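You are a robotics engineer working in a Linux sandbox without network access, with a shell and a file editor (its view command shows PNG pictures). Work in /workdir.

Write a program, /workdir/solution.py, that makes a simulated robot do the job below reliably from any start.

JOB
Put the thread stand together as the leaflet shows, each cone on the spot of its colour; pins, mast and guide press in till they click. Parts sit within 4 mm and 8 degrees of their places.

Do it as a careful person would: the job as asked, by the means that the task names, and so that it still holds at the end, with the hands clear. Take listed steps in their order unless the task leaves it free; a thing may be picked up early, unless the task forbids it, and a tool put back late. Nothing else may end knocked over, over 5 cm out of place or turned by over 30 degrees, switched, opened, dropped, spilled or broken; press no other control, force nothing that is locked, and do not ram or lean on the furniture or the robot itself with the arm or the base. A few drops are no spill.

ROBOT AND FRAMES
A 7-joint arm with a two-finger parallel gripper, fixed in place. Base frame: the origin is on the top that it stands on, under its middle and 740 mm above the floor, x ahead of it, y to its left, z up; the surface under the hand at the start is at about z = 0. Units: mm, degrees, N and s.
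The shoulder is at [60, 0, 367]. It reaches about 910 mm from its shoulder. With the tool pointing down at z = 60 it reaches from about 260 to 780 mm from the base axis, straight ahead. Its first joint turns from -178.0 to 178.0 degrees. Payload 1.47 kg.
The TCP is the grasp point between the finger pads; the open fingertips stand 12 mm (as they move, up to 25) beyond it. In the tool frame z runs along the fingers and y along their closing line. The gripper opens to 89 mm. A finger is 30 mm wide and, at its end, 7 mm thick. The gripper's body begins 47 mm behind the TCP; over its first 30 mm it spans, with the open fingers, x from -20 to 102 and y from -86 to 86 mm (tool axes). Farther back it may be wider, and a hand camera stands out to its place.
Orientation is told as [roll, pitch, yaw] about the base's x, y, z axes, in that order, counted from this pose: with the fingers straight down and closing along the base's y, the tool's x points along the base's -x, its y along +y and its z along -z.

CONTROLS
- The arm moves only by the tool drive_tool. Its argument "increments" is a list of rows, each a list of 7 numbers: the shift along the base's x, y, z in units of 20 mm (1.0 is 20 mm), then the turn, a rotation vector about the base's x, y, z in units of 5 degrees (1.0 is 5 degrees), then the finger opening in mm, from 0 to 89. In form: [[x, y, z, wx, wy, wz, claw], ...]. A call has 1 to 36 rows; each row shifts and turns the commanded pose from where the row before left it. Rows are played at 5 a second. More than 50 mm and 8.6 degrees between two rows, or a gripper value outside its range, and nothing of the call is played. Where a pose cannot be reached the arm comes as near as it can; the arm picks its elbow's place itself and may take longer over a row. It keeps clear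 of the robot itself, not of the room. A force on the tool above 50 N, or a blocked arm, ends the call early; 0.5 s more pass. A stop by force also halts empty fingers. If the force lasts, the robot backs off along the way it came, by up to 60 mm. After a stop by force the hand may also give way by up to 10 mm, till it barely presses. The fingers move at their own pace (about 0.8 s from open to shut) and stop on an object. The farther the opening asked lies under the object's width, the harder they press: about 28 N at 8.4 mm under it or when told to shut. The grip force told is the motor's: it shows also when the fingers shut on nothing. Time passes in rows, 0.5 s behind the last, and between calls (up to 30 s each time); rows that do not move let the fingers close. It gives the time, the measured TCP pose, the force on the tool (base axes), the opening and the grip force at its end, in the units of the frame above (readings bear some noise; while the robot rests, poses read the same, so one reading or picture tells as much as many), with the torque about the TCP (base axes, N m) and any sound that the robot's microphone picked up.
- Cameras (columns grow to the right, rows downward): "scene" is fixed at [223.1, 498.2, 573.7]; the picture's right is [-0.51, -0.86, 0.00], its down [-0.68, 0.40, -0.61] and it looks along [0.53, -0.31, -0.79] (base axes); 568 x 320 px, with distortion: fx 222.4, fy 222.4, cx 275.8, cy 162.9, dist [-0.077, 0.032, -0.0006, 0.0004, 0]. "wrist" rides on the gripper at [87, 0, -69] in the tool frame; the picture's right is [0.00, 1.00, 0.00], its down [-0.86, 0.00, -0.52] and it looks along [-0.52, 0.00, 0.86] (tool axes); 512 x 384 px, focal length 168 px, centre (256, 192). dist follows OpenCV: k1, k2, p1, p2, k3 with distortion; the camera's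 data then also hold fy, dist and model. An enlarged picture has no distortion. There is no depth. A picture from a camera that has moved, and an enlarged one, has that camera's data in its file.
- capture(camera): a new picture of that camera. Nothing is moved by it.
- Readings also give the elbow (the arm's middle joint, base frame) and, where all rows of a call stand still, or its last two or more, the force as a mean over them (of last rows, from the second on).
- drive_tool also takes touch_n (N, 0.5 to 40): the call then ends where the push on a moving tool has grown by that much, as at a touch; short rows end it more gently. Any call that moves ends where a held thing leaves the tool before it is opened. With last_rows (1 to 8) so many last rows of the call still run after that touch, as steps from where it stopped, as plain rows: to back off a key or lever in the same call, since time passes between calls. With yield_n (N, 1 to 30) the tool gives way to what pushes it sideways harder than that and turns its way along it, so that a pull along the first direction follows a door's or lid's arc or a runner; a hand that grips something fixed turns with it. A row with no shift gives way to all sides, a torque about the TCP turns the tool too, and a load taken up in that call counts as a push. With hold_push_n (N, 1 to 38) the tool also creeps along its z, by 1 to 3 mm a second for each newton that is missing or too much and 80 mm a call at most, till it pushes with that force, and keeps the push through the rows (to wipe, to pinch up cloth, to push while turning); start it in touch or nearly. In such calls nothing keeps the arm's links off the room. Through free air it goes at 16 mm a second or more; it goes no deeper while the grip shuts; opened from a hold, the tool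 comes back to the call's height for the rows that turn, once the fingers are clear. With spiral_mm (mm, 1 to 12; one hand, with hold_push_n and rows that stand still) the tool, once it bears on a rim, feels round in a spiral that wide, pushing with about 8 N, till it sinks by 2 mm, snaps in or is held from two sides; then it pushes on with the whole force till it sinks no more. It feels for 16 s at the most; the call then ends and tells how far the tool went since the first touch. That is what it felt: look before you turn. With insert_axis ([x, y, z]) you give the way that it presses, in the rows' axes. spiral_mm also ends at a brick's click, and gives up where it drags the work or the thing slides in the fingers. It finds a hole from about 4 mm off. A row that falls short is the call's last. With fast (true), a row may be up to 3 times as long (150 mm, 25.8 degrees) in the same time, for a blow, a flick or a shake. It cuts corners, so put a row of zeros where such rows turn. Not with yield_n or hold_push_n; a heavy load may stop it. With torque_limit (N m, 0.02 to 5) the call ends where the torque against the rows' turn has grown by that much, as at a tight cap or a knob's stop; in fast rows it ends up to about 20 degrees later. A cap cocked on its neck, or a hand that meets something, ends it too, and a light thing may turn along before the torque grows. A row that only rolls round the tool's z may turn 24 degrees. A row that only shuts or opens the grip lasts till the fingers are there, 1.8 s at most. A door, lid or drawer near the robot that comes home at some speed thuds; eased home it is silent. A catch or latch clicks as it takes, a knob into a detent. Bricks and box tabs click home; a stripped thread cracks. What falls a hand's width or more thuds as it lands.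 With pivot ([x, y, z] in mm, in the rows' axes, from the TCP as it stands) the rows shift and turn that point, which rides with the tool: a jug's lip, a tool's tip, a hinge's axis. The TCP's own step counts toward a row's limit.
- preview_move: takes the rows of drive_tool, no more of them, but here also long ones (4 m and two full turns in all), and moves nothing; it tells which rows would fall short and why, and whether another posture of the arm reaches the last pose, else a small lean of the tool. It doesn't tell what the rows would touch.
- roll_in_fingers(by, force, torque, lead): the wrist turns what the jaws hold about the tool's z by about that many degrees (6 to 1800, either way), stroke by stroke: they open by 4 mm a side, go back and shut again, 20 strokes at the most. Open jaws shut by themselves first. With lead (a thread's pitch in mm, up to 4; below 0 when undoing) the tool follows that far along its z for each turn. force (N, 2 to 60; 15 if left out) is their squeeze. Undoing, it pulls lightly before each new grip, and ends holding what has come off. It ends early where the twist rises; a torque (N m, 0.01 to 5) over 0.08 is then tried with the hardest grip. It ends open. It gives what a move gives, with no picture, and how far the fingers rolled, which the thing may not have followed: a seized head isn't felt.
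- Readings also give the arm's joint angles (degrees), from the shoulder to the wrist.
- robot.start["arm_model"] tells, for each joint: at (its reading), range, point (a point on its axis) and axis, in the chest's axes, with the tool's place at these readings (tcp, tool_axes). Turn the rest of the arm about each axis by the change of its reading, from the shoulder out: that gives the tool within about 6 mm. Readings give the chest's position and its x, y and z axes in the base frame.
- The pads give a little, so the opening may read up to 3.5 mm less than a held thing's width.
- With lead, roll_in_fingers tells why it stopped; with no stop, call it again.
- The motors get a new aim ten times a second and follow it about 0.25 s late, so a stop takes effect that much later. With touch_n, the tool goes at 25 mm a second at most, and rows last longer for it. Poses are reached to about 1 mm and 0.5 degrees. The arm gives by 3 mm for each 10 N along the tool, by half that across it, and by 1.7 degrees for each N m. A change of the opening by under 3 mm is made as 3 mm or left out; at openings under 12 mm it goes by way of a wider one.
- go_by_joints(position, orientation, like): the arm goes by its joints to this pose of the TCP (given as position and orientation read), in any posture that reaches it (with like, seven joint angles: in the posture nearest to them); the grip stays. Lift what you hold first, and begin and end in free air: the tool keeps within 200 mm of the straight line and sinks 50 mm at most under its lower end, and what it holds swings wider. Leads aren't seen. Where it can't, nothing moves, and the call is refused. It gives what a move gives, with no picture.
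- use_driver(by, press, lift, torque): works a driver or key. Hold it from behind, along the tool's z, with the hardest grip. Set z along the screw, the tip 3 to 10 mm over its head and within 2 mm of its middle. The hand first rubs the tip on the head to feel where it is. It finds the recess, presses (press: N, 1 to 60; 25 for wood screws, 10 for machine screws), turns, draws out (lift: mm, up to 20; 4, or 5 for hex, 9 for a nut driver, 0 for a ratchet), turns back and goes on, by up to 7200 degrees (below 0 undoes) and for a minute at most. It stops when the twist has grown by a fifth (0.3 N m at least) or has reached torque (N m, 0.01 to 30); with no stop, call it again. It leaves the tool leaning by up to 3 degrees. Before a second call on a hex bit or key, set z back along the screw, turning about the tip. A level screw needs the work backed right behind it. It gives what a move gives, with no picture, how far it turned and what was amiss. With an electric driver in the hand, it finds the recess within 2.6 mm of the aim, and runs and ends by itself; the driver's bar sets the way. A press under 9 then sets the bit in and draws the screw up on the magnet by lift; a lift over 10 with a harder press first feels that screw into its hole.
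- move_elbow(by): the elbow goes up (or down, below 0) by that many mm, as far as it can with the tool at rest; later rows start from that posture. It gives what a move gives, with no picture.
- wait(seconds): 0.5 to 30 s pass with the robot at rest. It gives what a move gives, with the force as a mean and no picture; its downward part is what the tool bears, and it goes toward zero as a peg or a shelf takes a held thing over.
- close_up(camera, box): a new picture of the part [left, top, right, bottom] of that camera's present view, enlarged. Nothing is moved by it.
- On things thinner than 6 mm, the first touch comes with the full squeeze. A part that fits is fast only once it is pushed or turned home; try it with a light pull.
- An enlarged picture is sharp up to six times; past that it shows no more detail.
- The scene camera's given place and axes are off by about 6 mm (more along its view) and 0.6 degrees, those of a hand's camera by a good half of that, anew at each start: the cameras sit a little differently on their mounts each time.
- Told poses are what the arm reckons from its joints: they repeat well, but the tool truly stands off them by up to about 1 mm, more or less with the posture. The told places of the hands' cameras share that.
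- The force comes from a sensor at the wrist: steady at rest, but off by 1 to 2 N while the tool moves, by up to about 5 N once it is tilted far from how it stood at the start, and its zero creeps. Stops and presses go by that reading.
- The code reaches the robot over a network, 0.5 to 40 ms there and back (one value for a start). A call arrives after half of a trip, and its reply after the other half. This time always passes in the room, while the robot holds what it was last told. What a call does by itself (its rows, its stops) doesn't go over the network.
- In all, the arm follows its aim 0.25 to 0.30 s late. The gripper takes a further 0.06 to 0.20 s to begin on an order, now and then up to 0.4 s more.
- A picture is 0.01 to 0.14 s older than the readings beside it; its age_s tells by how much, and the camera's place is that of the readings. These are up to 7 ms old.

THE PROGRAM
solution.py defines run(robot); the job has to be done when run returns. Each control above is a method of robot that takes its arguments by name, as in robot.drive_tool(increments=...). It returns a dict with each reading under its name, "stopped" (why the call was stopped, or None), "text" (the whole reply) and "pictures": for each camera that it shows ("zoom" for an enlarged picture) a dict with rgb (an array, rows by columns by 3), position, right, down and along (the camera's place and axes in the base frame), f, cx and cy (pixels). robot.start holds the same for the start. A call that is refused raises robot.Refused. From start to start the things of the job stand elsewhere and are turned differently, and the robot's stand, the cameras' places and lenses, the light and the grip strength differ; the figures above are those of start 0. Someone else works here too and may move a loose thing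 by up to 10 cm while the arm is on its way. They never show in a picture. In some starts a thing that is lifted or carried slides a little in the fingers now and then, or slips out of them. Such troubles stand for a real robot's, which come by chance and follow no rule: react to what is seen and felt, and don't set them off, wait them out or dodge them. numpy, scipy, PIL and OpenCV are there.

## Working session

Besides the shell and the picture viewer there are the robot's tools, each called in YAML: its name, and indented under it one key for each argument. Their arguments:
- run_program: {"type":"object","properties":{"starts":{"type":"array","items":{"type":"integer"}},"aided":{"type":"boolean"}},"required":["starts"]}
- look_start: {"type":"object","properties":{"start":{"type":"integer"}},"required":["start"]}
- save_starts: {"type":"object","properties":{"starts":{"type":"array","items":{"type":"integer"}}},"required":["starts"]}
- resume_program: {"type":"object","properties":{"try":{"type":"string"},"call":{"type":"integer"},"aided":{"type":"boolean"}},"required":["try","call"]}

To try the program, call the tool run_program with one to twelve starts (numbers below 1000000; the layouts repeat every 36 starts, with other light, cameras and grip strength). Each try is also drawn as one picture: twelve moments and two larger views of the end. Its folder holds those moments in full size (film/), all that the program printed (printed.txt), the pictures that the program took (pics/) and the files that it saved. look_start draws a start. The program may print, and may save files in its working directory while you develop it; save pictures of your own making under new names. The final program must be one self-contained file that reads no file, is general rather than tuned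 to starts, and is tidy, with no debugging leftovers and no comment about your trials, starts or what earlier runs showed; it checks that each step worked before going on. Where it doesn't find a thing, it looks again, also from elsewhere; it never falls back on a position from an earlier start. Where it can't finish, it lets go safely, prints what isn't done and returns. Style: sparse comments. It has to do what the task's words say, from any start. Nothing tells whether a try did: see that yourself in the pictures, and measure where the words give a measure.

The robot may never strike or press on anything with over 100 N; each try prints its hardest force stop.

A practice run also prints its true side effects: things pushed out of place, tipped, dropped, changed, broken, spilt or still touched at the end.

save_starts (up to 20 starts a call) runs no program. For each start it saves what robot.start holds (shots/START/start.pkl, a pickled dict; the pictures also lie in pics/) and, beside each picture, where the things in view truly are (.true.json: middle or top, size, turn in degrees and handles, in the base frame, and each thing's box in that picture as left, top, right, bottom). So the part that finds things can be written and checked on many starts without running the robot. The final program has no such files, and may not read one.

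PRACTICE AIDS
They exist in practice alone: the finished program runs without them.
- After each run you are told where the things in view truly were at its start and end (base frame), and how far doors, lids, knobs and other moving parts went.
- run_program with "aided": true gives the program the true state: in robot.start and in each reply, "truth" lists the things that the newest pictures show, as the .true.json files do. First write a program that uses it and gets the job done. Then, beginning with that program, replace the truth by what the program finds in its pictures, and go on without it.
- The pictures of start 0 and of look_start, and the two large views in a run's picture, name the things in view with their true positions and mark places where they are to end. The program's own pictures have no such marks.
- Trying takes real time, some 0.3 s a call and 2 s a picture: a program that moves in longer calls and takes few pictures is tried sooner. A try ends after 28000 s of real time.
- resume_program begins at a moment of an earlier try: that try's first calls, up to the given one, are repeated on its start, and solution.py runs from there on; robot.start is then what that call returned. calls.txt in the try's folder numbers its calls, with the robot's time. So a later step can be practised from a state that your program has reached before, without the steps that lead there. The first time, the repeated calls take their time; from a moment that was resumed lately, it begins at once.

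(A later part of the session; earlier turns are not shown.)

```bash
cd /workdir; ls dev dev/src runs; wc -l dev/src/*.py dev/*.py; cat dev/build.sh
```

```text
dev:
a.png
aided.py
b.png
build.sh
debug.py
lay0.png
lay1.png
layouts.py
layouts.txt
lib0.py
lib1.py
m_scene0.png
m_scene1.png
m_scene2.png
m_wrist0.png
m_wrist1.png
m_wrist2.png
mont.py
o1.txt
o2.txt
plantest.py
rect.py
src
tile.py
truth.py
tworld.py

dev/src:
1_geom.py
2_arm.py
3_plan.py
4_eye.py
6_job.py

runs:
002_start1
004_start0
005_start3
006_start33
007_start33
008_start3
  271 dev/src/1_geom.py
  175 dev/src/2_arm.py
  133 dev/src/3_plan.py
  230 dev/src/4_eye.py
  309 dev/src/6_job.py
   31 dev/aided.py
   61 dev/debug.py
   27 dev/layouts.py
   33 dev/lib0.py
   11 dev/lib1.py
   10 dev/mont.py
   25 dev/plantest.py
   23 dev/rect.py
    8 dev/tile.py
    9 dev/truth.py
    6 dev/tworld.py
 1362 total
#!/bin/bash
cd /workdir; cat dev/src/*.py > solution.py
[ -n "$1" ] && cat dev/debug.py >> solution.py
[ -n "$1" ] && [ "$1" != debug ] && cat dev/$1.py >> solution.py
python3 -c "import ast;ast.parse(open('solution.py').read())"; wc -l solution.py
```

```bash
cd /workdir; cat dev/src/1_geom.py dev/src/2_arm.py
```

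```text
"""Assembles the thread stand: pins, mast, cone holders, cones, guide."""
from functools import lru_cache

import cv2
import numpy as np
from scipy import ndimage
from scipy.spatial import ConvexHull
from scipy.spatial.transform import Rotation


class Setback(Exception):
    """A step did not work; it may be tried again."""


class Lost(Setback):
    """A thing is not where it was thought to be."""


# ---------------------------------------------------------------- frames

DOWN = np.diag([1.0, -1.0, -1.0, 1.0])


def shift(x=0.0, y=0.0, z=0.0):
    T = np.eye(4)
    T[:3, 3] = x, y, z
    return T


def turn(axis, degrees):
    i, j = {"x": (1, 2), "y": (2, 0), "z": (0, 1)}[axis]
    c, s = np.cos(np.radians(degrees)), np.sin(np.radians(degrees))
    T = np.eye(4)
    T[i, i], T[i, j], T[j, i], T[j, j] = c, -s, s, c
    return T


def nudge(v):
    """The pose of three shifts (mm) and a rotation vector (degrees)."""
    T = shift(*v[:3])
    T[:3, :3] = cv2.Rodrigues(np.radians(np.asarray(v[3:6], float)))[0]
    return T


def aimed(yaw, lean=0.0, roll=0.0):
    """Fingers down, camera side towards yaw, fingers leaning towards that side."""
    return turn("z", yaw) @ turn("y", -lean) @ turn("x", roll) @ DOWN


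def apply(T, points):
    return np.asarray(points) @ np.swapaxes(T[..., :3, :3], -1, -2) + (
        T[..., None, :3, 3] if T.ndim > 2 else T[:3, 3])


def inverse(T):
    return np.linalg.inv(T)


def wrap(degrees):
    return (degrees + 180.0) % 360.0 - 180.0


def bearing(v):
    return np.degrees(np.arctan2(v[..., 1], v[..., 0]))


def step_between(A, B):
    """Shift and rotation vector, in base axes, that take pose A to pose B."""
    spin = Rotation.from_matrix(B[:3, :3] @ A[:3, :3].T).as_rotvec(degrees=True)
    return B[:3, 3] - A[:3, 3], spin


def apart(A, B):
    return np.linalg.norm(A[:3, 3] - B[:3, 3])


def line(A, B, mm=10.0, degrees=4.0):
    move, spin = step_between(A, B)
    n = int(max(1, np.ceil(np.linalg.norm(move) / mm), np.ceil(np.linalg.norm(spin) / degrees)))
    share = np.linspace(0, 1, n + 1)[:, None]
    path = np.tile(np.eye(4), (n + 1, 1, 1))
    path[:, :3, :3] = Rotation.from_rotvec(share * spin, degrees=True).as_matrix() @ A[:3, :3]
    path[:, :3, 3] = A[:3, 3] + share * move
    return path


# ---------------------------------------------------------------- shapes

class Piece:
    """A convex piece; its tone tells how it stands out in a picture."""

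    def __init__(self, corners, tone=None, solid=True):
        hull = ConvexHull(np.asarray(corners, float))
        self.corners = hull.points[hull.vertices]
        self.planes = np.unique(hull.equations.round(3), axis=0)
        self.faces = hull.points[hull.simplices]
        self.tone, self.solid = tone, solid


def ring(radius, z, x=0.0, n=36):
    a = np.linspace(0, 2 * np.pi, n, endpoint=False)
    return np.c_[x + radius * np.cos(a), radius * np.sin(a), np.full(n, z)]


def lathe(profile, x=0.0, n=36):
    return np.vstack([ring(r, z, x, n) for r, z in profile])


def box(xs, ys, zs):
    return np.array([(x, y, z) for x in xs for y in ys for z in zs], float)


def slab(half_x, half_y, *zs):
    return box((-half_x, half_x), (-half_y, half_y), zs)


def rounded(xs, half_y, radius, z):
    middles = box((xs[0] + radius, xs[1] - radius), (radius - half_y, half_y - radius), (0,))
    return np.vstack([ring(radius, z, n=12) + m for m in middles])


def mark(radius, z, tone, x=0.0):
    return Piece(lathe([(radius, z), (radius, z + 0.05)], x, 48), tone, solid=False)


def skin(pieces, spacing):
    """Points spread over the surfaces of the pieces."""
    points = [p.corners for p in pieces if p.solid]
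    for a, b, c in np.concatenate([p.faces for p in pieces if p.solid]):
        n = int(max(np.linalg.norm(b - a), np.linalg.norm(c - a), np.linalg.norm(c - b)) * 2 / spacing) + 1
        i, j = np.nonzero(np.add.outer(np.arange(n + 1), np.arange(n + 1)) <= n)
        points.append(a + np.outer(i, b - a) / n + np.outer(j, c - a) / n)
    points = np.vstack(points)
    return points[np.unique(np.floor(points / spacing), axis=0, return_index=True)[1]]


BASE_TOP = 21.0
SPOT_X = {"red": 64.0, "blue": -64.0}
PEG = 12.5
HEIGHT = {"pin": 95.0, "mast": 203.0, "holder": 45.0, "red": 100.0, "blue": 100.0, "guide": 22.0}


def cone_shape(colour):
    return [Piece(lathe([(25.5, 0), (25.5, 4)], n=24)),
            Piece(lathe([(26, 4), (27.5, 7), (19, 88), (13, 93)]), colour),
            Piece(lathe([(12, 93), (11, 100)]), "pale"),
            mark(7.7, 100, "dark")]


def guide_shape():
    pieces = [Piece(slab(11, 13, 0, 22), "dark")]
    for side in (-1, 1):
        rod = lathe([(1.7, 11 * side), (1.7, 58 * side)], n=8)
        pieces += [Piece(apply(shift(z=16) @ turn("y", 90), rod), "pale"),
                   Piece(lathe([(7, 14.5), (8, 16), (7, 17.5)], 66 * side, 8), "pale")]
    return pieces


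def base_shape():
    def oval(*zs):
        return np.vstack([ring(52, z, x, 48) for z in zs for x in SPOT_X.values()])
    pieces = [Piece(oval(0, BASE_TOP - 0.2)), Piece(oval(BASE_TOP - 0.2, BASE_TOP - 0.1), "pale", solid=False)]
    for colour, x in SPOT_X.items():
        pieces += [mark(37, BASE_TOP, colour, x), mark(9, BASE_TOP + 0.1, "pale", x)]
    return pieces


LEAFLET_FACE = np.array([(x, y, z) for x in (-210, 210) for y, z in ((0, 0), (135, 265))], float)

SHAPES = {
    "base": base_shape(),
    "pin": [Piece(lathe([(3.5, 0), (5, 1.5), (5, 13)], n=24), "mirror"),
            Piece(lathe([(7.5, 13), (7.5, 16)]), "pale"),
            Piece(lathe([(5, 16), (5, 93)], n=24), "mirror"),
            Piece(lathe([(5, 93), (3, 95)]), "pale")],
    "mast": [Piece(np.vstack([slab(4.5, 6.5, 0), slab(6, 8, 1.5, 13)]), "mirror"),
             Piece(slab(8.5, 10.5, 13, 17), "dark"),
             Piece(slab(6, 8, 17, 201.5), "mirror"),
             Piece(np.vstack([slab(6, 8, 201.5), slab(4.5, 6.5, 203)]), "pale")],
    "holder": [Piece(lathe([(29, 0), (29, 4)]), "dark"),
               Piece(lathe([(18.5, 4), (14, 41), (11, 45)]), "dark")],
    "red": cone_shape("red"),
    "blue": cone_shape("blue"),
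    "guide": guide_shape(),
    "board": [Piece(slab(85, 40, 0, 22))],
    "leaflet": [Piece(np.vstack([LEAFLET_FACE, LEAFLET_FACE + (0, 2, 0)]), "pale"),
                Piece(box((-210, 210), (0, 193), (0, 4)))],
    "wall": [Piece(box((-1500, 1500), (190, 400), (0, 1500)))],
    "stand": [Piece(box((-140, 142), (-132, 215), (72, 101))),
              Piece(lathe([(128, 0), (128, 72)], n=16)),
              Piece(lathe([(64, 101), (52, 260), (62, 420)], 60, 16)),
              Piece(lathe([(30, 101), (30, 1200)], n=12) + (-95, 160, 0))],
}


def fingertip(opening):
    """How far the fingertips stand beyond the TCP."""
    return np.sqrt(58.0 ** 2 - (opening / 2 - 7.5) ** 2) - 33.0


@lru_cache(None)
def hand_shape(opening):
    pieces = [Piece(np.vstack([rounded((-21, 30), 44, 8, -46), rounded((-23, 31), 51, 10, -56),
                               rounded((-28, 34), 51, 14, -95), rounded((-37, 37), 45, 24, -150)])),
              Piece(box((-55, -25), (-16, 16), (-118, -81))),
              Piece(lathe([(38, -150), (38, -190)], n=16)),
              Piece(box((-10, 10), (-53, 53), (-179, -157))),
              Piece(np.vstack([box((33,), (-5, 5), (-130, -114)), box((84,), (-5, 5), (-98, -84))])),
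              Piece(apply(shift(93, 0, -81) @ turn("y", -31), slab(13, 13, -13, 12)))]
    gap, tip = opening / 2, fingertip(opening)
    knuckle = np.interp(opening, (0, 10, 45, 89), (53, 57, 72, 87))
    back = np.interp(opening, (0, 10, 45, 89), (-42, -44, -52, -70))
    for side in (-1, 1):
        parts = [box((-16, 16), (gap, gap + 7), (tip - 40, tip)),
                 box((-9, 9), (gap + 7, gap + 13), (tip - 42, tip - 10)),
                 np.vstack([box((-15, 15), (gap + 5, gap + 19), (tip - 52, tip - 40)),
                            box((-15, 15), (13, 27), (-62,))]),
                 np.vstack([box((-11, 11), (gap + 17,), (tip - 42,)), box((-7, 7), (knuckle,), (back - 4, back + 5)),
                            box((-7, 7), (40,), (back - 22,))])]
        pieces += [Piece(p * (1, side, 1)) for p in parts]
    return pieces


@lru_cache(None)
def hand_skin(opening):
    return skin(hand_shape(opening), 8.0)


@lru_cache(None)
def part_skin(kind):
    return skin(SHAPES[kind], 7.0)


class Thing:
    def __init__(self, kind, pose=None):
        self.kind, self.pose = kind, pose
        self.seat = None

    @property
    def pieces(self):
        return SHAPES[self.kind]

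    @property
    def middle(self):
        return apply(self.pose, (0, 0, HEIGHT.get(self.kind, 2 * BASE_TOP) / 2))

    @property
    def upright(self):
        return self.pose[2, 2] > 0.94


def clearance(points, things, radius=0.0, table=True):
    """For each row of points, the least room (at most 60 mm) to the things and the table."""
    flat = points.reshape(-1, 3).astype(np.float32)
    room = np.full(len(flat), 60.0 + radius, np.float32)
    if table:
        room = np.minimum(room, flat[:, 2] + 12)
    x, y, z = np.ascontiguousarray(flat.T)
    for thing in things:
        for piece in thing.pieces:
            if not piece.solid:
                continue
            corners = apply(thing.pose, piece.corners)
            low, high = corners.min(0) - 40 - radius, corners.max(0) + 40 + radius
            near = np.flatnonzero((z < high[2]) & (x > low[0]) & (x < high[0]) & (y > low[1]) & (y < high[1]))
            planes = (piece.planes @ inverse(thing.pose)).astype(np.float32)
            for part in np.array_split(near, len(near) // 50000 + 1):
                room[part] = np.minimum(room[part], (planes[:, :3] @ flat[part].T + planes[:, 3:]).max(0))
    return room.reshape(points.shape[:-1]).min(-1) - radius


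# ---------------------------------------------------------------- arm

class Arm:
    """The arm's joints, for postures with the elbow up."""

    def __init__(self, start):
        model, chest = start["arm_model"], np.array(start["chest position"], float)
        self.at = np.array(model["at"], float)
        self.range = np.array(model["range"], float)
        self.points = np.array(model["point"], float) + chest
        self.axes = np.array(model["axis"], float)
        self.axes /= np.linalg.norm(self.axes, axis=1)[:, None]
        self.tool = shift(*(np.array(model["tcp"]) + chest))
        self.tool[:3, :3] = Rotation.from_matrix(np.transpose(model["tool_axes"])).as_matrix()
        self.hub = self.points[0] * (1, 1, 0)

    def chain(self, joints):
        R, t = np.tile(np.eye(3), (len(joints), 1, 1)), np.zeros((len(joints), 3))
        points, axes = [], []
        for point, axis, angle in zip(self.points, self.axes, np.radians(joints - self.at).T):
            points.append(R @ point + t)
            axes.append(R @ axis)
            K = np.cross(np.eye(3), axis)
            R = R @ (np.eye(3) + np.sin(angle)[:, None, None] * K + (1 - np.cos(angle))[:, None, None] * (K @ K))
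            t = points[-1] - R @ point
        return np.stack(points, 1), np.stack(axes, 1), R @ self.tool[:3, :3], R @ self.tool[:3, 3] + t

    def solve(self, poses):
        """Joint angles for the poses, and how many degrees they keep from trouble."""
        joints = np.tile([0.0, 0, 0, 115, 0, 65, 0], (len(poses), 1))
        joints[:, 0] = bearing(poses[:, :3, 3] - 150 * poses[:, :3, 2] - self.hub)
        joints[:, 6] = wrap(joints[:, 0] - bearing(poses[:, :3, 1]) - 90)
        free = [0, 1, 3, 4, 5, 6]
        for damping in np.geomspace(2000, 5, 22):
            points, axes, R, tcp = self.chain(joints)
            error = np.c_[poses[:, :3, 3] - tcp, 150 * np.cross(R, poses[:, :3, :3], axis=1).sum(2)]
            J = np.concatenate([np.cross(axes, tcp[:, None] - points), 300 * axes], 2)[:, free]
            step = np.linalg.solve(J @ J.swapaxes(1, 2) + damping * np.eye(6), J @ error[..., None])[..., 0]
            joints[:, free] += np.degrees(step * np.minimum(1, 0.35 / (abs(step).max(1) + 1e-9))[:, None])
        joints[:, 6] = wrap(joints[:, 6])
        spare = np.minimum(joints - self.range[:, 0], self.range[:, 1] - joints).min(1)
        spare = np.minimum.reduce([spare, joints[:, 3] - 3, joints[:, 5] - 5, 120 - abs(joints[:, 4])])
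        return joints, np.where(np.linalg.norm(error, axis=1) < 1.0, spare, -99.0)

    def links(self, poses, joints):
        """Middles of balls of 50 mm radius that fill the wrist and the forearm."""
        points = self.chain(joints)[0]
        elbow, wrist = points[:, 3], points[:, 4]
        flange = poses[:, :3, 3] - 245 * poses[:, :3, 2]
        return np.stack([flange, (flange + wrist) / 2] +
                        [wrist + s * (elbow - wrist) for s in (0, 0.15, 0.3, 0.45, 0.6)], 1)

    def polar(self, pose):
        """Bearing, radius, height, yaw against the bearing, lean and roll of a tool pose."""
        p = pose[:3, 3] - self.hub
        yaw, lean, roll = Rotation.from_matrix((pose @ DOWN)[:3, :3]).as_euler("ZYX", degrees=True)
        return np.array([bearing(p), np.hypot(p[0], p[1]), p[2], wrap(yaw - bearing(p)), -lean, roll])

    def pose(self, polar):
        around, radius, height, yaw, lean, roll = polar
        return shift(*self.hub) @ turn("z", around) @ shift(radius, 0, height) @ aimed(yaw, lean, roll)

    def sweep(self, a, b):
        """Tool poses from one set of polar values to another."""
        change = abs(b - a)
        length = np.linalg.norm([np.radians(change[0]) * max(a[1], b[1]), change[1], change[2]])
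        n = int(max(1, length / 12, (abs(b[0] + b[3] - a[0] - a[3]) + change[4] + change[5]) / 3.5)) + 1
        return np.array([self.pose(a + (b - a) * s) for s in np.linspace(0, 1, n + 1)])


class Hand:
    """Sends moves to the robot and keeps its newest readings."""

    def __init__(self, robot):
        self.robot, self.reply = robot, robot.start
        self.opening = 89.0
        self.held = self.hold = None
        self.clicked = False

    @property
    def pose(self):
        T = shift(*self.reply["position"])
        T[:3, :3] = Rotation.from_euler("xyz", self.reply["orientation"], degrees=True).as_matrix()
        return T @ turn("y", 180)

    @property
    def force(self):
        return np.array(self.reply["ft_force"], float)

    @property
    def width(self):
        return float(self.reply["width"])

    def take(self, reply):
        self.reply = reply
        heard = [row for row in reply["text"].splitlines() if row.startswith("heard")]
        self.clicked |= any("snap" in row or "click" in row for row in heard)
        if self.held is not None:
            self.held.pose = self.pose @ self.hold
            if self.width < 2 or "left the tool" in (reply["stopped"] or ""):
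                part, self.held = self.held, None
                raise Lost(part)
        return reply

    def rows(self, path, mm, degrees):
        rows, last = [], self.pose
        for i, pose in enumerate(path):
            if i + 1 < len(path):
                move, spin = step_between(last, path[i + 1])
                if np.linalg.norm(move) <= mm and np.linalg.norm(spin) <= degrees:
                    continue
            move, spin = step_between(last, pose)
            n = int(max(np.linalg.norm(move) / (mm + 5), np.linalg.norm(spin) / (degrees + 0.4))) + 1
            rows += [[*(move / 20 / n), *(spin / 5 / n), self.opening]] * n
            last = pose
        return rows

    def drive(self, rows, **options):
        """Plays the rows; False if a touch or a force ended them."""
        for i in range(0, len(rows), 36):
            reply = self.take(self.robot.drive_tool(increments=rows[i:i + 36], **options))
            if reply["stopped"]:
                return False
        return True

    def follow(self, path):
        if not self.drive(self.rows(path, 36, 8)) or apart(self.pose, path[-1]) > 8:
            raise Setback("the arm did not get through")

    def feel(self, goal, touch=4.0, mm=4.0):
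        """Goes straight to the goal; False if it touched something first."""
        return self.drive(self.rows(line(self.pose, goal, mm / 2, 1), mm, 3), touch_n=touch)

    def step(self, move, spin=(0, 0, 0), **options):
        n = int(max(np.linalg.norm(move) / 15, np.linalg.norm(spin) / 5)) + 1
        return self.drive([[*np.divide(move, 20 * n), *np.divide(spin, 5 * n), self.opening]] * n, **options)

    def settle(self, goal, point=(0, 0, 0)):
        """Takes out what is left between the goal and the pose, as it shows at a point of the tool."""
        for _ in range(3):
            move, spin = step_between(self.pose, goal)
            miss = apply(goal, point) - apply(self.pose, point)
            if np.linalg.norm(spin) > 0.6:
                self.step(move, spin)
            elif np.linalg.norm(miss[:2]) > 0.45 or abs(miss[2]) > 1:
                self.step(miss)

    def grip(self, opening):
        if abs(opening - self.opening) > 0.5:
            self.opening = float(opening)
            self.drive([[0.0] * 6 + [self.opening]] * 2)

    def rest(self):
        self.take(self.robot.wait(seconds=0.5))

    def possible(self, path):
        for size in (1, 1.5, 2.5, 4):
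            rows = self.rows(path, 60 * size, 15 * size)
            if len(rows) <= 36:
                break
        try:
            return "would fall short" not in self.robot.preview_move(increments=rows)["text"]
        except self.robot.Refused:
            return True

    def change_posture(self, pose, joints):
        angles = Rotation.from_matrix((pose @ turn("y", 180))[:3, :3]).as_euler("xyz", degrees=True)
        try:
            self.take(self.robot.go_by_joints(position=pose[:3, 3].tolist(), orientation=angles.tolist(),
                                              like=joints.tolist()))
        except self.robot.Refused:
            return False
        return not self.reply["stopped"]
```

```bash
cd /workdir; cat dev/src/3_plan.py dev/src/4_eye.py
```

```text
# ---------------------------------------------------------------- planning

ROUND = ("pin", "holder", "red", "blue")
# Per part: height on its axis that is gripped, how far beyond the TCP that lies, opening to come with.
GRIP = {"pin": (66, 6, 30), "mast": (174, 6, 36), "holder": (23, 17, 60),
        "red": (68, 14, 72), "blue": (68, 14, 72), "guide": (12, 16, 52)}
LOOSE = {"pin": 24, "mast": 30, "holder": 46, "red": 58, "blue": 58, "guide": 42}
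WIDTH = {"pin": (7, 16), "mast": (9, 22), "holder": (22, 40), "red": (33, 56), "blue": (33, 56), "guide": (19, 29)}
# How far a part is lowered onto its seat.
STROKE = {"pin": PEG, "mast": PEG, "holder": 83.0, "red": 79.0, "blue": 79.0, "guide": 12.0}
STANDOFF = 65.0


class Planner:
    def __init__(self, arm, things):
        self.arm, self.things = arm, things

    def others(self, *skipped):
        return [t for t in self.things if t.pose is not None and t not in skipped]

    def room(self, poses, opening, things, joints=None):
        room = clearance(apply(poses, hand_skin(int(opening))), things)
        if joints is not None:
            room = np.minimum(room, clearance(self.arm.links(poses, joints), things, 50.0) + 5)
        return room

    def price(self, poses, opening, things, *offsets):
        """How ill each tool pose suits, with the poses on its way in; inf where it won't do."""
        cost = np.zeros(len(poses))
        for stage in (poses, *offsets):
            good = np.flatnonzero(np.isfinite(cost))
            if not len(good):
                break
            joints, spare = self.arm.solve(stage[good])
            cost[good[spare < 3]] = np.inf
            good, joints, spare = good[spare >= 3], joints[spare >= 3], spare[spare >= 3]
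            room = self.room(stage[good], opening, things, joints)
            low = apply(stage[good], hand_skin(int(opening)))[..., 2].min(1)
            strain = 0.5 * np.maximum(0, 12.5 - room) + 0.02 * np.maximum(0, 40 - room) + \
                0.15 * np.maximum(0, 18 - spare) + abs(joints[:, 6]) / 400
            cost[good] = np.where((room > 3) & (low > 0.8), np.maximum(cost[good], strain), np.inf)
        return cost

    def passable(self, path, opening, things, margin, load=None):
        joints, spare = self.arm.solve(path)
        if spare.min() < 1 or abs(np.diff(joints, axis=0)).max() > 35:
            return False
        if load is not None and clearance(load, things).min() < margin:
            return False
        return self.room(path, opening, things, joints).min() >= margin

    def route(self, start, goal, opening, part=None, hold=None):
        """Legs from start to goal: up, across as low as is safe, and down; None if there is no way."""
        things = self.others(part)
        carried = None if part is None else apply(hold, part_skin(part.kind))

        def passable(path, margin, sag=0.0):
            load = None if part is None else apply(path, carried) - (0, 0, sag)
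            return self.passable(path, opening, things, margin, load)

        a, b = self.arm.polar(start), self.arm.polar(goal)
        ends = self.room(np.array([start, goal]), opening, things)
        if part is not None:
            ends = np.minimum(ends, clearance(apply(np.array([start, goal]), carried), things))
        if apart(start, goal) < 70 and passable(self.arm.sweep(a, b), min(10, ends.min() - 2)):
            return [self.arm.sweep(a, b)]
        for height in np.arange(max(a[2], b[2]), 520, 30):
            tops, legs = [], []
            for end, margin in zip((a, b), np.minimum(ends - 1.5, 4)):
                for inward in (0, 25, 60, 110, 170):
                    top = end.copy()
                    top[1:3] = end[1] + np.sign(450 - end[1]) * inward, height
                    if passable(self.arm.sweep(end, top), margin):
                        tops.append(top)
                        legs.append(self.arm.sweep(end, top))
                        break
            if len(tops) < 2:
                continue
            via = (tops[0] + tops[1]) / 2
            for radius in (via[1], np.clip(via[1], 340, 520), 420):
                via[1] = radius
                across = np.concatenate([self.arm.sweep(tops[0], via), self.arm.sweep(via, tops[1])])
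                if passable(across, 18, sag=20):
                    return [leg for leg in (legs[0], across, legs[1][::-1])
                            if leg is across or apart(leg[0], leg[-1]) > 1]
        return None

    def grasps(self, part):
        """Tool poses in the part's frame, each with its lean against the part's axis, its spin and a cost."""
        height, reach, _ = GRIP[part.kind]
        leans = (0, -10, 10, -20, 20, -30, 30, -40, 40)
        spins = np.arange(0, 360, 10 if part.kind in ROUND else 90 if part.kind == "mast" else 180)
        rolls = (0, -7, 7, -13, 13) if part.kind == "guide" else (0,)
        for lean in leans:
            for spin in spins:
                lift = max(0, 16 * abs(np.sin(np.radians(lean))) - 2) if part.kind in ("guide", "holder") else 0
                hold = shift(z=height + lift) @ aimed(spin, lean) @ shift(z=-reach)
                for roll in rolls:
                    come = hold @ shift(z=reach - abs(roll) / 4) @ turn("x", roll) @ shift(z=-reach)
                    yield hold, come, (abs(lean) + 2 * abs(roll)) * (0.15 if part.kind in ("holder", "red", "blue") else 0.3)

    def placings(self, part, hold, seat, stroke):
        """Tool poses that put the part, held like this, on its seat, and their costs."""
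        spins = np.arange(0, 360, 7.5 if part.kind in ROUND else 180)
        poses = np.array([seat @ turn("z", spin) @ hold for spin in spins])
        stages = [shift(z=up) @ poses for up in (stroke / 2, stroke + 20)] + [poses @ shift(z=-30)]
        return poses, self.price(poses, LOOSE[part.kind], self.others(part, *self.under(seat, part)), *stages)

    def under(self, seat, part):
        """The parts on the seat's own axis, which the fingers pass on both sides."""
        return [t for t in self.others(part) if t.seat is not None and part.kind != "holder"
                and np.linalg.norm(t.pose[:2, 3] - seat[:2, 3]) < 10]

    def transfers(self, part, seat, stroke):
        """Pairs of tool poses, to take the part and to put it on the seat, best first."""
        holds, comes, costs = map(np.array, zip(*self.grasps(part)))
        picks = part.pose @ comes
        costs = costs + self.price(picks, GRIP[part.kind][2], self.others(part), picks @ shift(z=-STANDOFF / 2),
                                   picks @ shift(z=-STANDOFF), shift(z=25) @ picks)
        options, known = [], {}
        for i in np.argsort(costs)[:np.isfinite(costs).sum()]:
            if len(options) >= 12 and costs[i] > sorted(o[0] for o in options)[11]:
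                break
            key = tuple((holds[i][2] if part.kind in ROUND else holds[i][:3].ravel()).round(1))
            if key not in known:
                known[key] = self.placings(part, holds[i], seat, stroke)
            puts, prices = known[key]
            for j in np.argsort(prices)[:min(3, np.isfinite(prices).sum())]:
                travel = abs(self.arm.polar(picks[i])[3] - self.arm.polar(puts[j])[3])
                options.append((costs[i] + prices[j] + travel / 400, picks[i], puts[j], inverse(holds[i])))
        return sorted(options, key=lambda option: option[0])


# ---------------------------------------------------------------- pictures

CAMERA = shift(87, 0, -69) @ turn("y", -31.15) @ turn("z", 90)
FULL_CONTRAST = {"red": 0.3, "blue": 0.4, "dark": 0.35, "pale": 0.35, "mirror": 0.2}


def tone_of(rgb, tone):
    """How much the colours look like the tone, on a logarithmic scale."""
    r, g, b = np.moveaxis(np.log(np.maximum(rgb, 0) + 8), -1, 0)
    if tone == "red":
        return r - g
    if tone == "blue":
        return b - r
    if tone == "dark":
        return 0.5 * np.minimum(b - r, 0.1) - (r + g + b) / 3
    least = np.minimum(np.minimum(r, g), b)
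    return least - 0.7 * (np.maximum(np.maximum(r, g), b) - least)


def lookup(image, pixels):
    flat = (pixels.reshape(-1, pixels.shape[-2], 2) - 0.5).astype(np.float32)
    values = cv2.remap(image, flat, None, cv2.INTER_LINEAR, borderMode=cv2.BORDER_REPLICATE)
    return values.reshape(pixels.shape[:-1] + image.shape[2:])


def blocks(piece, pose, eye, rays, margin, reach=1.0):
    """Which of the rays from the eye meet the piece, grown by the margin, within their reach."""
    planes = piece.planes @ inverse(pose)
    slope = rays @ planes[:, :3].T
    slope[abs(slope) < 1e-9] = 1e-9
    at = -(planes[:, :3] @ eye + planes[:, 3] - margin) / slope
    enter = np.where(slope < 0, at, 0).max(1)
    return enter < np.where(slope > 0, at, np.inf).min(1).clip(max=reach)


class View:
    """A picture of the wrist camera, and the hand as it was in it."""

    def __init__(self, picture, tool, opening, mount):
        self.told = shift(*picture["position"])
        axes = np.c_[picture["right"], picture["down"], picture["along"]]
        self.told[:3, :3] = Rotation.from_matrix(axes).as_matrix()
        self.f, self.centre = picture["f"], np.array([picture["cx"], picture["cy"]], float)
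        self.rgb = cv2.GaussianBlur(np.asarray(picture["rgb"], np.float32), (0, 0), 0.7)
        self.size = np.array(self.rgb.shape[1::-1])
        self.tool, self.opening, self.mount = tool, int(opening), mount
        self.tones = {}

    @property
    def camera(self):
        return self.told @ self.mount

    def tone(self, tone):
        if tone not in self.tones:
            self.tones[tone] = tone_of(self.rgb, tone)
        return self.tones[tone]

    def project(self, points, camera=None):
        p = apply(inverse(self.camera if camera is None else camera), points)
        return self.centre + self.f * p[..., :2] / np.maximum(p[..., 2:], 1.0)

    def scale(self, point):
        """Pixels per millimetre at the point."""
        return self.f / max(apply(inverse(self.camera), point)[2], 20.0)

    def within(self, pixels, border=3):
        return ((pixels > border) & (pixels < self.size - border)).all(-1)

    def hand_mask(self):
        if "hand" not in self.tones:
            mask = np.zeros(self.rgb.shape[:2], np.uint8)
            pieces = hand_shape(self.opening)
            for piece in pieces[:1] + pieces[6:]:
                corners = apply(self.tool, piece.corners)
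                corners = corners[apply(inverse(self.camera), corners)[:, 2] > 10]
                cv2.fillConvexPoly(mask, cv2.convexHull(self.project(corners).round().astype(np.int32)), 1)
            grow = self.f * (0.05 if np.allclose(self.mount, np.eye(4)) else 0.017)
            self.tones["hand"] = (cv2.distanceTransform(1 - mask, cv2.DIST_L2, 3) < grow).astype(np.float32)
        return self.tones["hand"]

    def outline(self, thing, pose, others=()):
        """Visible points on the outlines of the thing's pieces: tone, points, outward normals, half width."""
        eye, found = self.camera[:3, 3], []
        for piece in thing.pieces:
            if piece.tone is None:
                continue
            pixels = self.project(apply(pose, piece.corners))
            hull = cv2.convexHull(pixels.astype(np.float32), returnPoints=False)[:, 0]
            sides = pixels[np.roll(hull, -1)] - pixels[hull]
            lengths = np.linalg.norm(sides, axis=1) + 1e-9
            ends = np.cumsum(lengths)
            n = int(np.clip(ends[-1] / 3, 12, 90))
            along = (np.arange(n) + 0.5) * ends[-1] / n
            k = np.searchsorted(ends, along)
            share = (1 - (ends[k] - along) / lengths[k])[:, None]
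            points = piece.corners[hull[k]] * (1 - share) + piece.corners[np.roll(hull, -1)[k]] * share
            normals = sides[k, ::-1] * (1, -1) / lengths[k, None]
            world = apply(pose, points)
            at = self.project(world)
            keep = self.within(at) & (lookup(self.hand_mask(), at) < 0.5)
            if not keep.any():
                continue
            beside = np.c_[(at + 1.5 * normals - self.centre) / self.f, np.ones(n)] @ self.camera[:3, :3].T
            for other in thing.pieces:
                if other is not piece and other.solid:
                    keep &= ~blocks(other, pose, eye, world - eye, -0.25)
                    if other.tone == piece.tone:
                        keep &= ~blocks(other, pose, eye, beside, 0.0, np.inf)
            for other in others:
                for block in other.pieces:
                    if block.solid:
                        keep &= ~blocks(block, other.pose, eye, world - eye, 1.5 if other.kind in HEIGHT else -2.0)
            if keep.any():
                half = cv2.contourArea(pixels[hull].astype(np.float32)) / ends[-1]
                found.append((piece.tone, points[keep], normals[keep], half))
        return found

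    def contrast(self, tone, inside, outside):
        if tone == "mirror":
            a, b = np.log(lookup(self.rgb, inside) + 8), np.log(lookup(self.rgb, outside) + 8)
            change = np.linalg.norm(a - b, axis=-1) / 1.7 - 0.03
        else:
            change = lookup(self.tone(tone), inside) - lookup(self.tone(tone), outside)
        return np.clip(change / FULL_CONTRAST[tone], 0, 1)

    def edges(self, tone, pixels, normals, reach):
        """How far along each normal the nearest fitting edge lies, and how clear it is."""
        steps = np.arange(-np.ceil(reach), np.ceil(reach) + 0.1, 0.5)
        at = pixels[:, None] + steps[:, None] * normals[:, None]
        n = normals[:, None]
        slope = np.linalg.norm(lookup(self.rgb, at + 0.7 * n) - lookup(self.rgb, at - 0.7 * n), axis=-1)
        clear = self.contrast(tone, at - 1.8 * n, at + 1.8 * n)
        peak = (slope[:, 1:-1] >= slope[:, :-2]) & (slope[:, 1:-1] >= slope[:, 2:])
        merit = (np.sqrt(slope) * clear * np.exp(-(steps / reach) ** 2))[:, 1:-1] * peak
        rows, k = np.arange(len(pixels)), merit.argmax(1) + 1
        a, b, c = slope[rows, k - 1], slope[rows, k], slope[rows, k + 1]
        return steps[k] + 0.25 * np.clip((c - a) / np.maximum(2 * b - a - c, 1e-6), -1, 1), clear[rows, k] * peak[rows, k - 1]


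def pose_slopes(pose_of, values):
    """The pose at the values, and at a small step in each of them."""
    return np.array([pose_of(values)] + [pose_of(values + step) for step in 0.01 * np.eye(len(values))])


def match(thing, views, spread, frame=None, others=(), rough=True):
    """Fits the thing's outlines to the views. Returns its pose and the share of the outline that was seen.

    spread tells how far it may be off: three shifts and three turns in the frame.
    """
    frame = shift(*thing.middle) if frame is None else frame
    free = np.flatnonzero(spread)
    start = inverse(frame) @ thing.pose

    def pose_of(values):
        change = np.zeros(6)
        change[free] = values * np.asarray(spread)[free]
        return frame @ nudge(change) @ start

    values = np.zeros(len(free))
    random = np.random.default_rng(0)
    for width, count in ((1.0, 1500), (0.3, 600), (0.1, 300)) if rough else ():
        tries = np.vstack([np.zeros(len(free)), random.normal(size=(count, len(free))) * width])
        poses = pose_slopes(pose_of, values)
        scores, total = np.zeros(len(tries)), 1e-9
        for view in views:
            probe = max(1.5, 0.3 * width * max(spread[:3]) * view.scale(thing.middle))
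            for tone, points, normals, half in view.outline(thing, poses[0], others):
                points, normals = points[::2], normals[::2]
                at = view.project(apply(poses, points))
                moved = at[0] + np.tensordot(tries, (at[1:] - at[0]) * 100, 1)
                weight = 0.3 if tone == "mirror" else 1.0
                scores += weight * view.contrast(tone, moved - min(probe, half) * normals, moved + probe * normals).sum(1)
                total += weight * len(points)
        values = values + tries[np.argmax(scores / total - 0.01 * ((values + tries) ** 2).sum(1))]
    seen = count = 0
    for reach in (1.6, 1.0, 0.6, 0.6):
        poses = pose_slopes(pose_of, values)
        terms = [term for view in views for term in edge_terms(view, thing, poses, [view.camera] * len(poses), reach, others)]
        if not terms:
            return thing.pose, 0.0
        slopes, misses, weights, firm = map(np.concatenate, zip(*terms))
        change, misses = robust_step(slopes, misses, weights, values)
        values = values + change
        seen, count = (weights * (abs(misses) < 1.5))[firm].sum(), firm.sum()
    return pose_of(values), seen / max(count, 20)


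def edge_terms(view, thing, poses, cameras, reach, others=()):
    """For each outline: slopes and misses (in units of the expected error), weights, and whether it counts."""
    scale = view.scale(apply(poses[0], (0, 0, HEIGHT.get(thing.kind, 0) / 2)))
    error = 0.45 + 0.12 * scale
    for tone, points, normals, _ in view.outline(thing, poses[0], others):
        at = np.array([view.project(apply(pose, points), camera) for pose, camera in zip(poses, cameras)])
        misses, clear = view.edges(tone, at[0], normals, 1.5 + reach * (1 + scale))
        slopes = ((at[1:] - at[0]) * normals).sum(-1).T * 100
        weights = np.clip(2 * clear - 0.3, 0, 1) * (0.4 if tone == "mirror" else 1.0)
        yield slopes / error, misses / error, weights, np.full(len(points), tone != "mirror")


def robust_step(slopes, misses, weights, values):
    """Least squares that shrugs off stray edges and keeps the values near zero."""
    change = np.zeros(len(values))
    for soft in (6, 4, 2.5, 1.5, 1.2, 1.2):
        w = 0.1 * weights / (1 + ((misses - slopes @ change) / soft) ** 2) ** 2
        change = np.linalg.solve(slopes.T @ (slopes * w[:, None]) + np.eye(len(values)), slopes.T @ (w * misses) - values)
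    return change, misses - slopes @ change


def calibrate(base, views, mount):
    """Finds how the camera sits on the hand, from views of the base from several sides."""
    spread = np.array([3, 3, 3, 0.4, 0.4, 0.4, 10, 10, 0.15, 0, 0, 5])
    start, values = base.pose, np.zeros(12)

    def base_of(v):
        return start @ nudge(v[6:] * spread[6:])

    def mount_of(v):
        return nudge(v[:6] * spread[:6])

    for reach in (8, 5, 3, 1.5, 1.0, 0.6):
        mount[:] = mount_of(values)
        poses, mounts = pose_slopes(base_of, values), pose_slopes(mount_of, values)
        terms = [term for view in views for term in edge_terms(view, base, poses, view.told @ mounts, reach)]
        slopes, misses, weights, _ = map(np.concatenate, zip(*terms))
        change, misses = robust_step(slopes / max(1, reach / 2), misses / max(1, reach / 2), weights, values)
        values = values + change
    mount[:], base.pose = mount_of(values), base_of(values)
    return (weights * (abs(misses) < 1.5)).mean()
```

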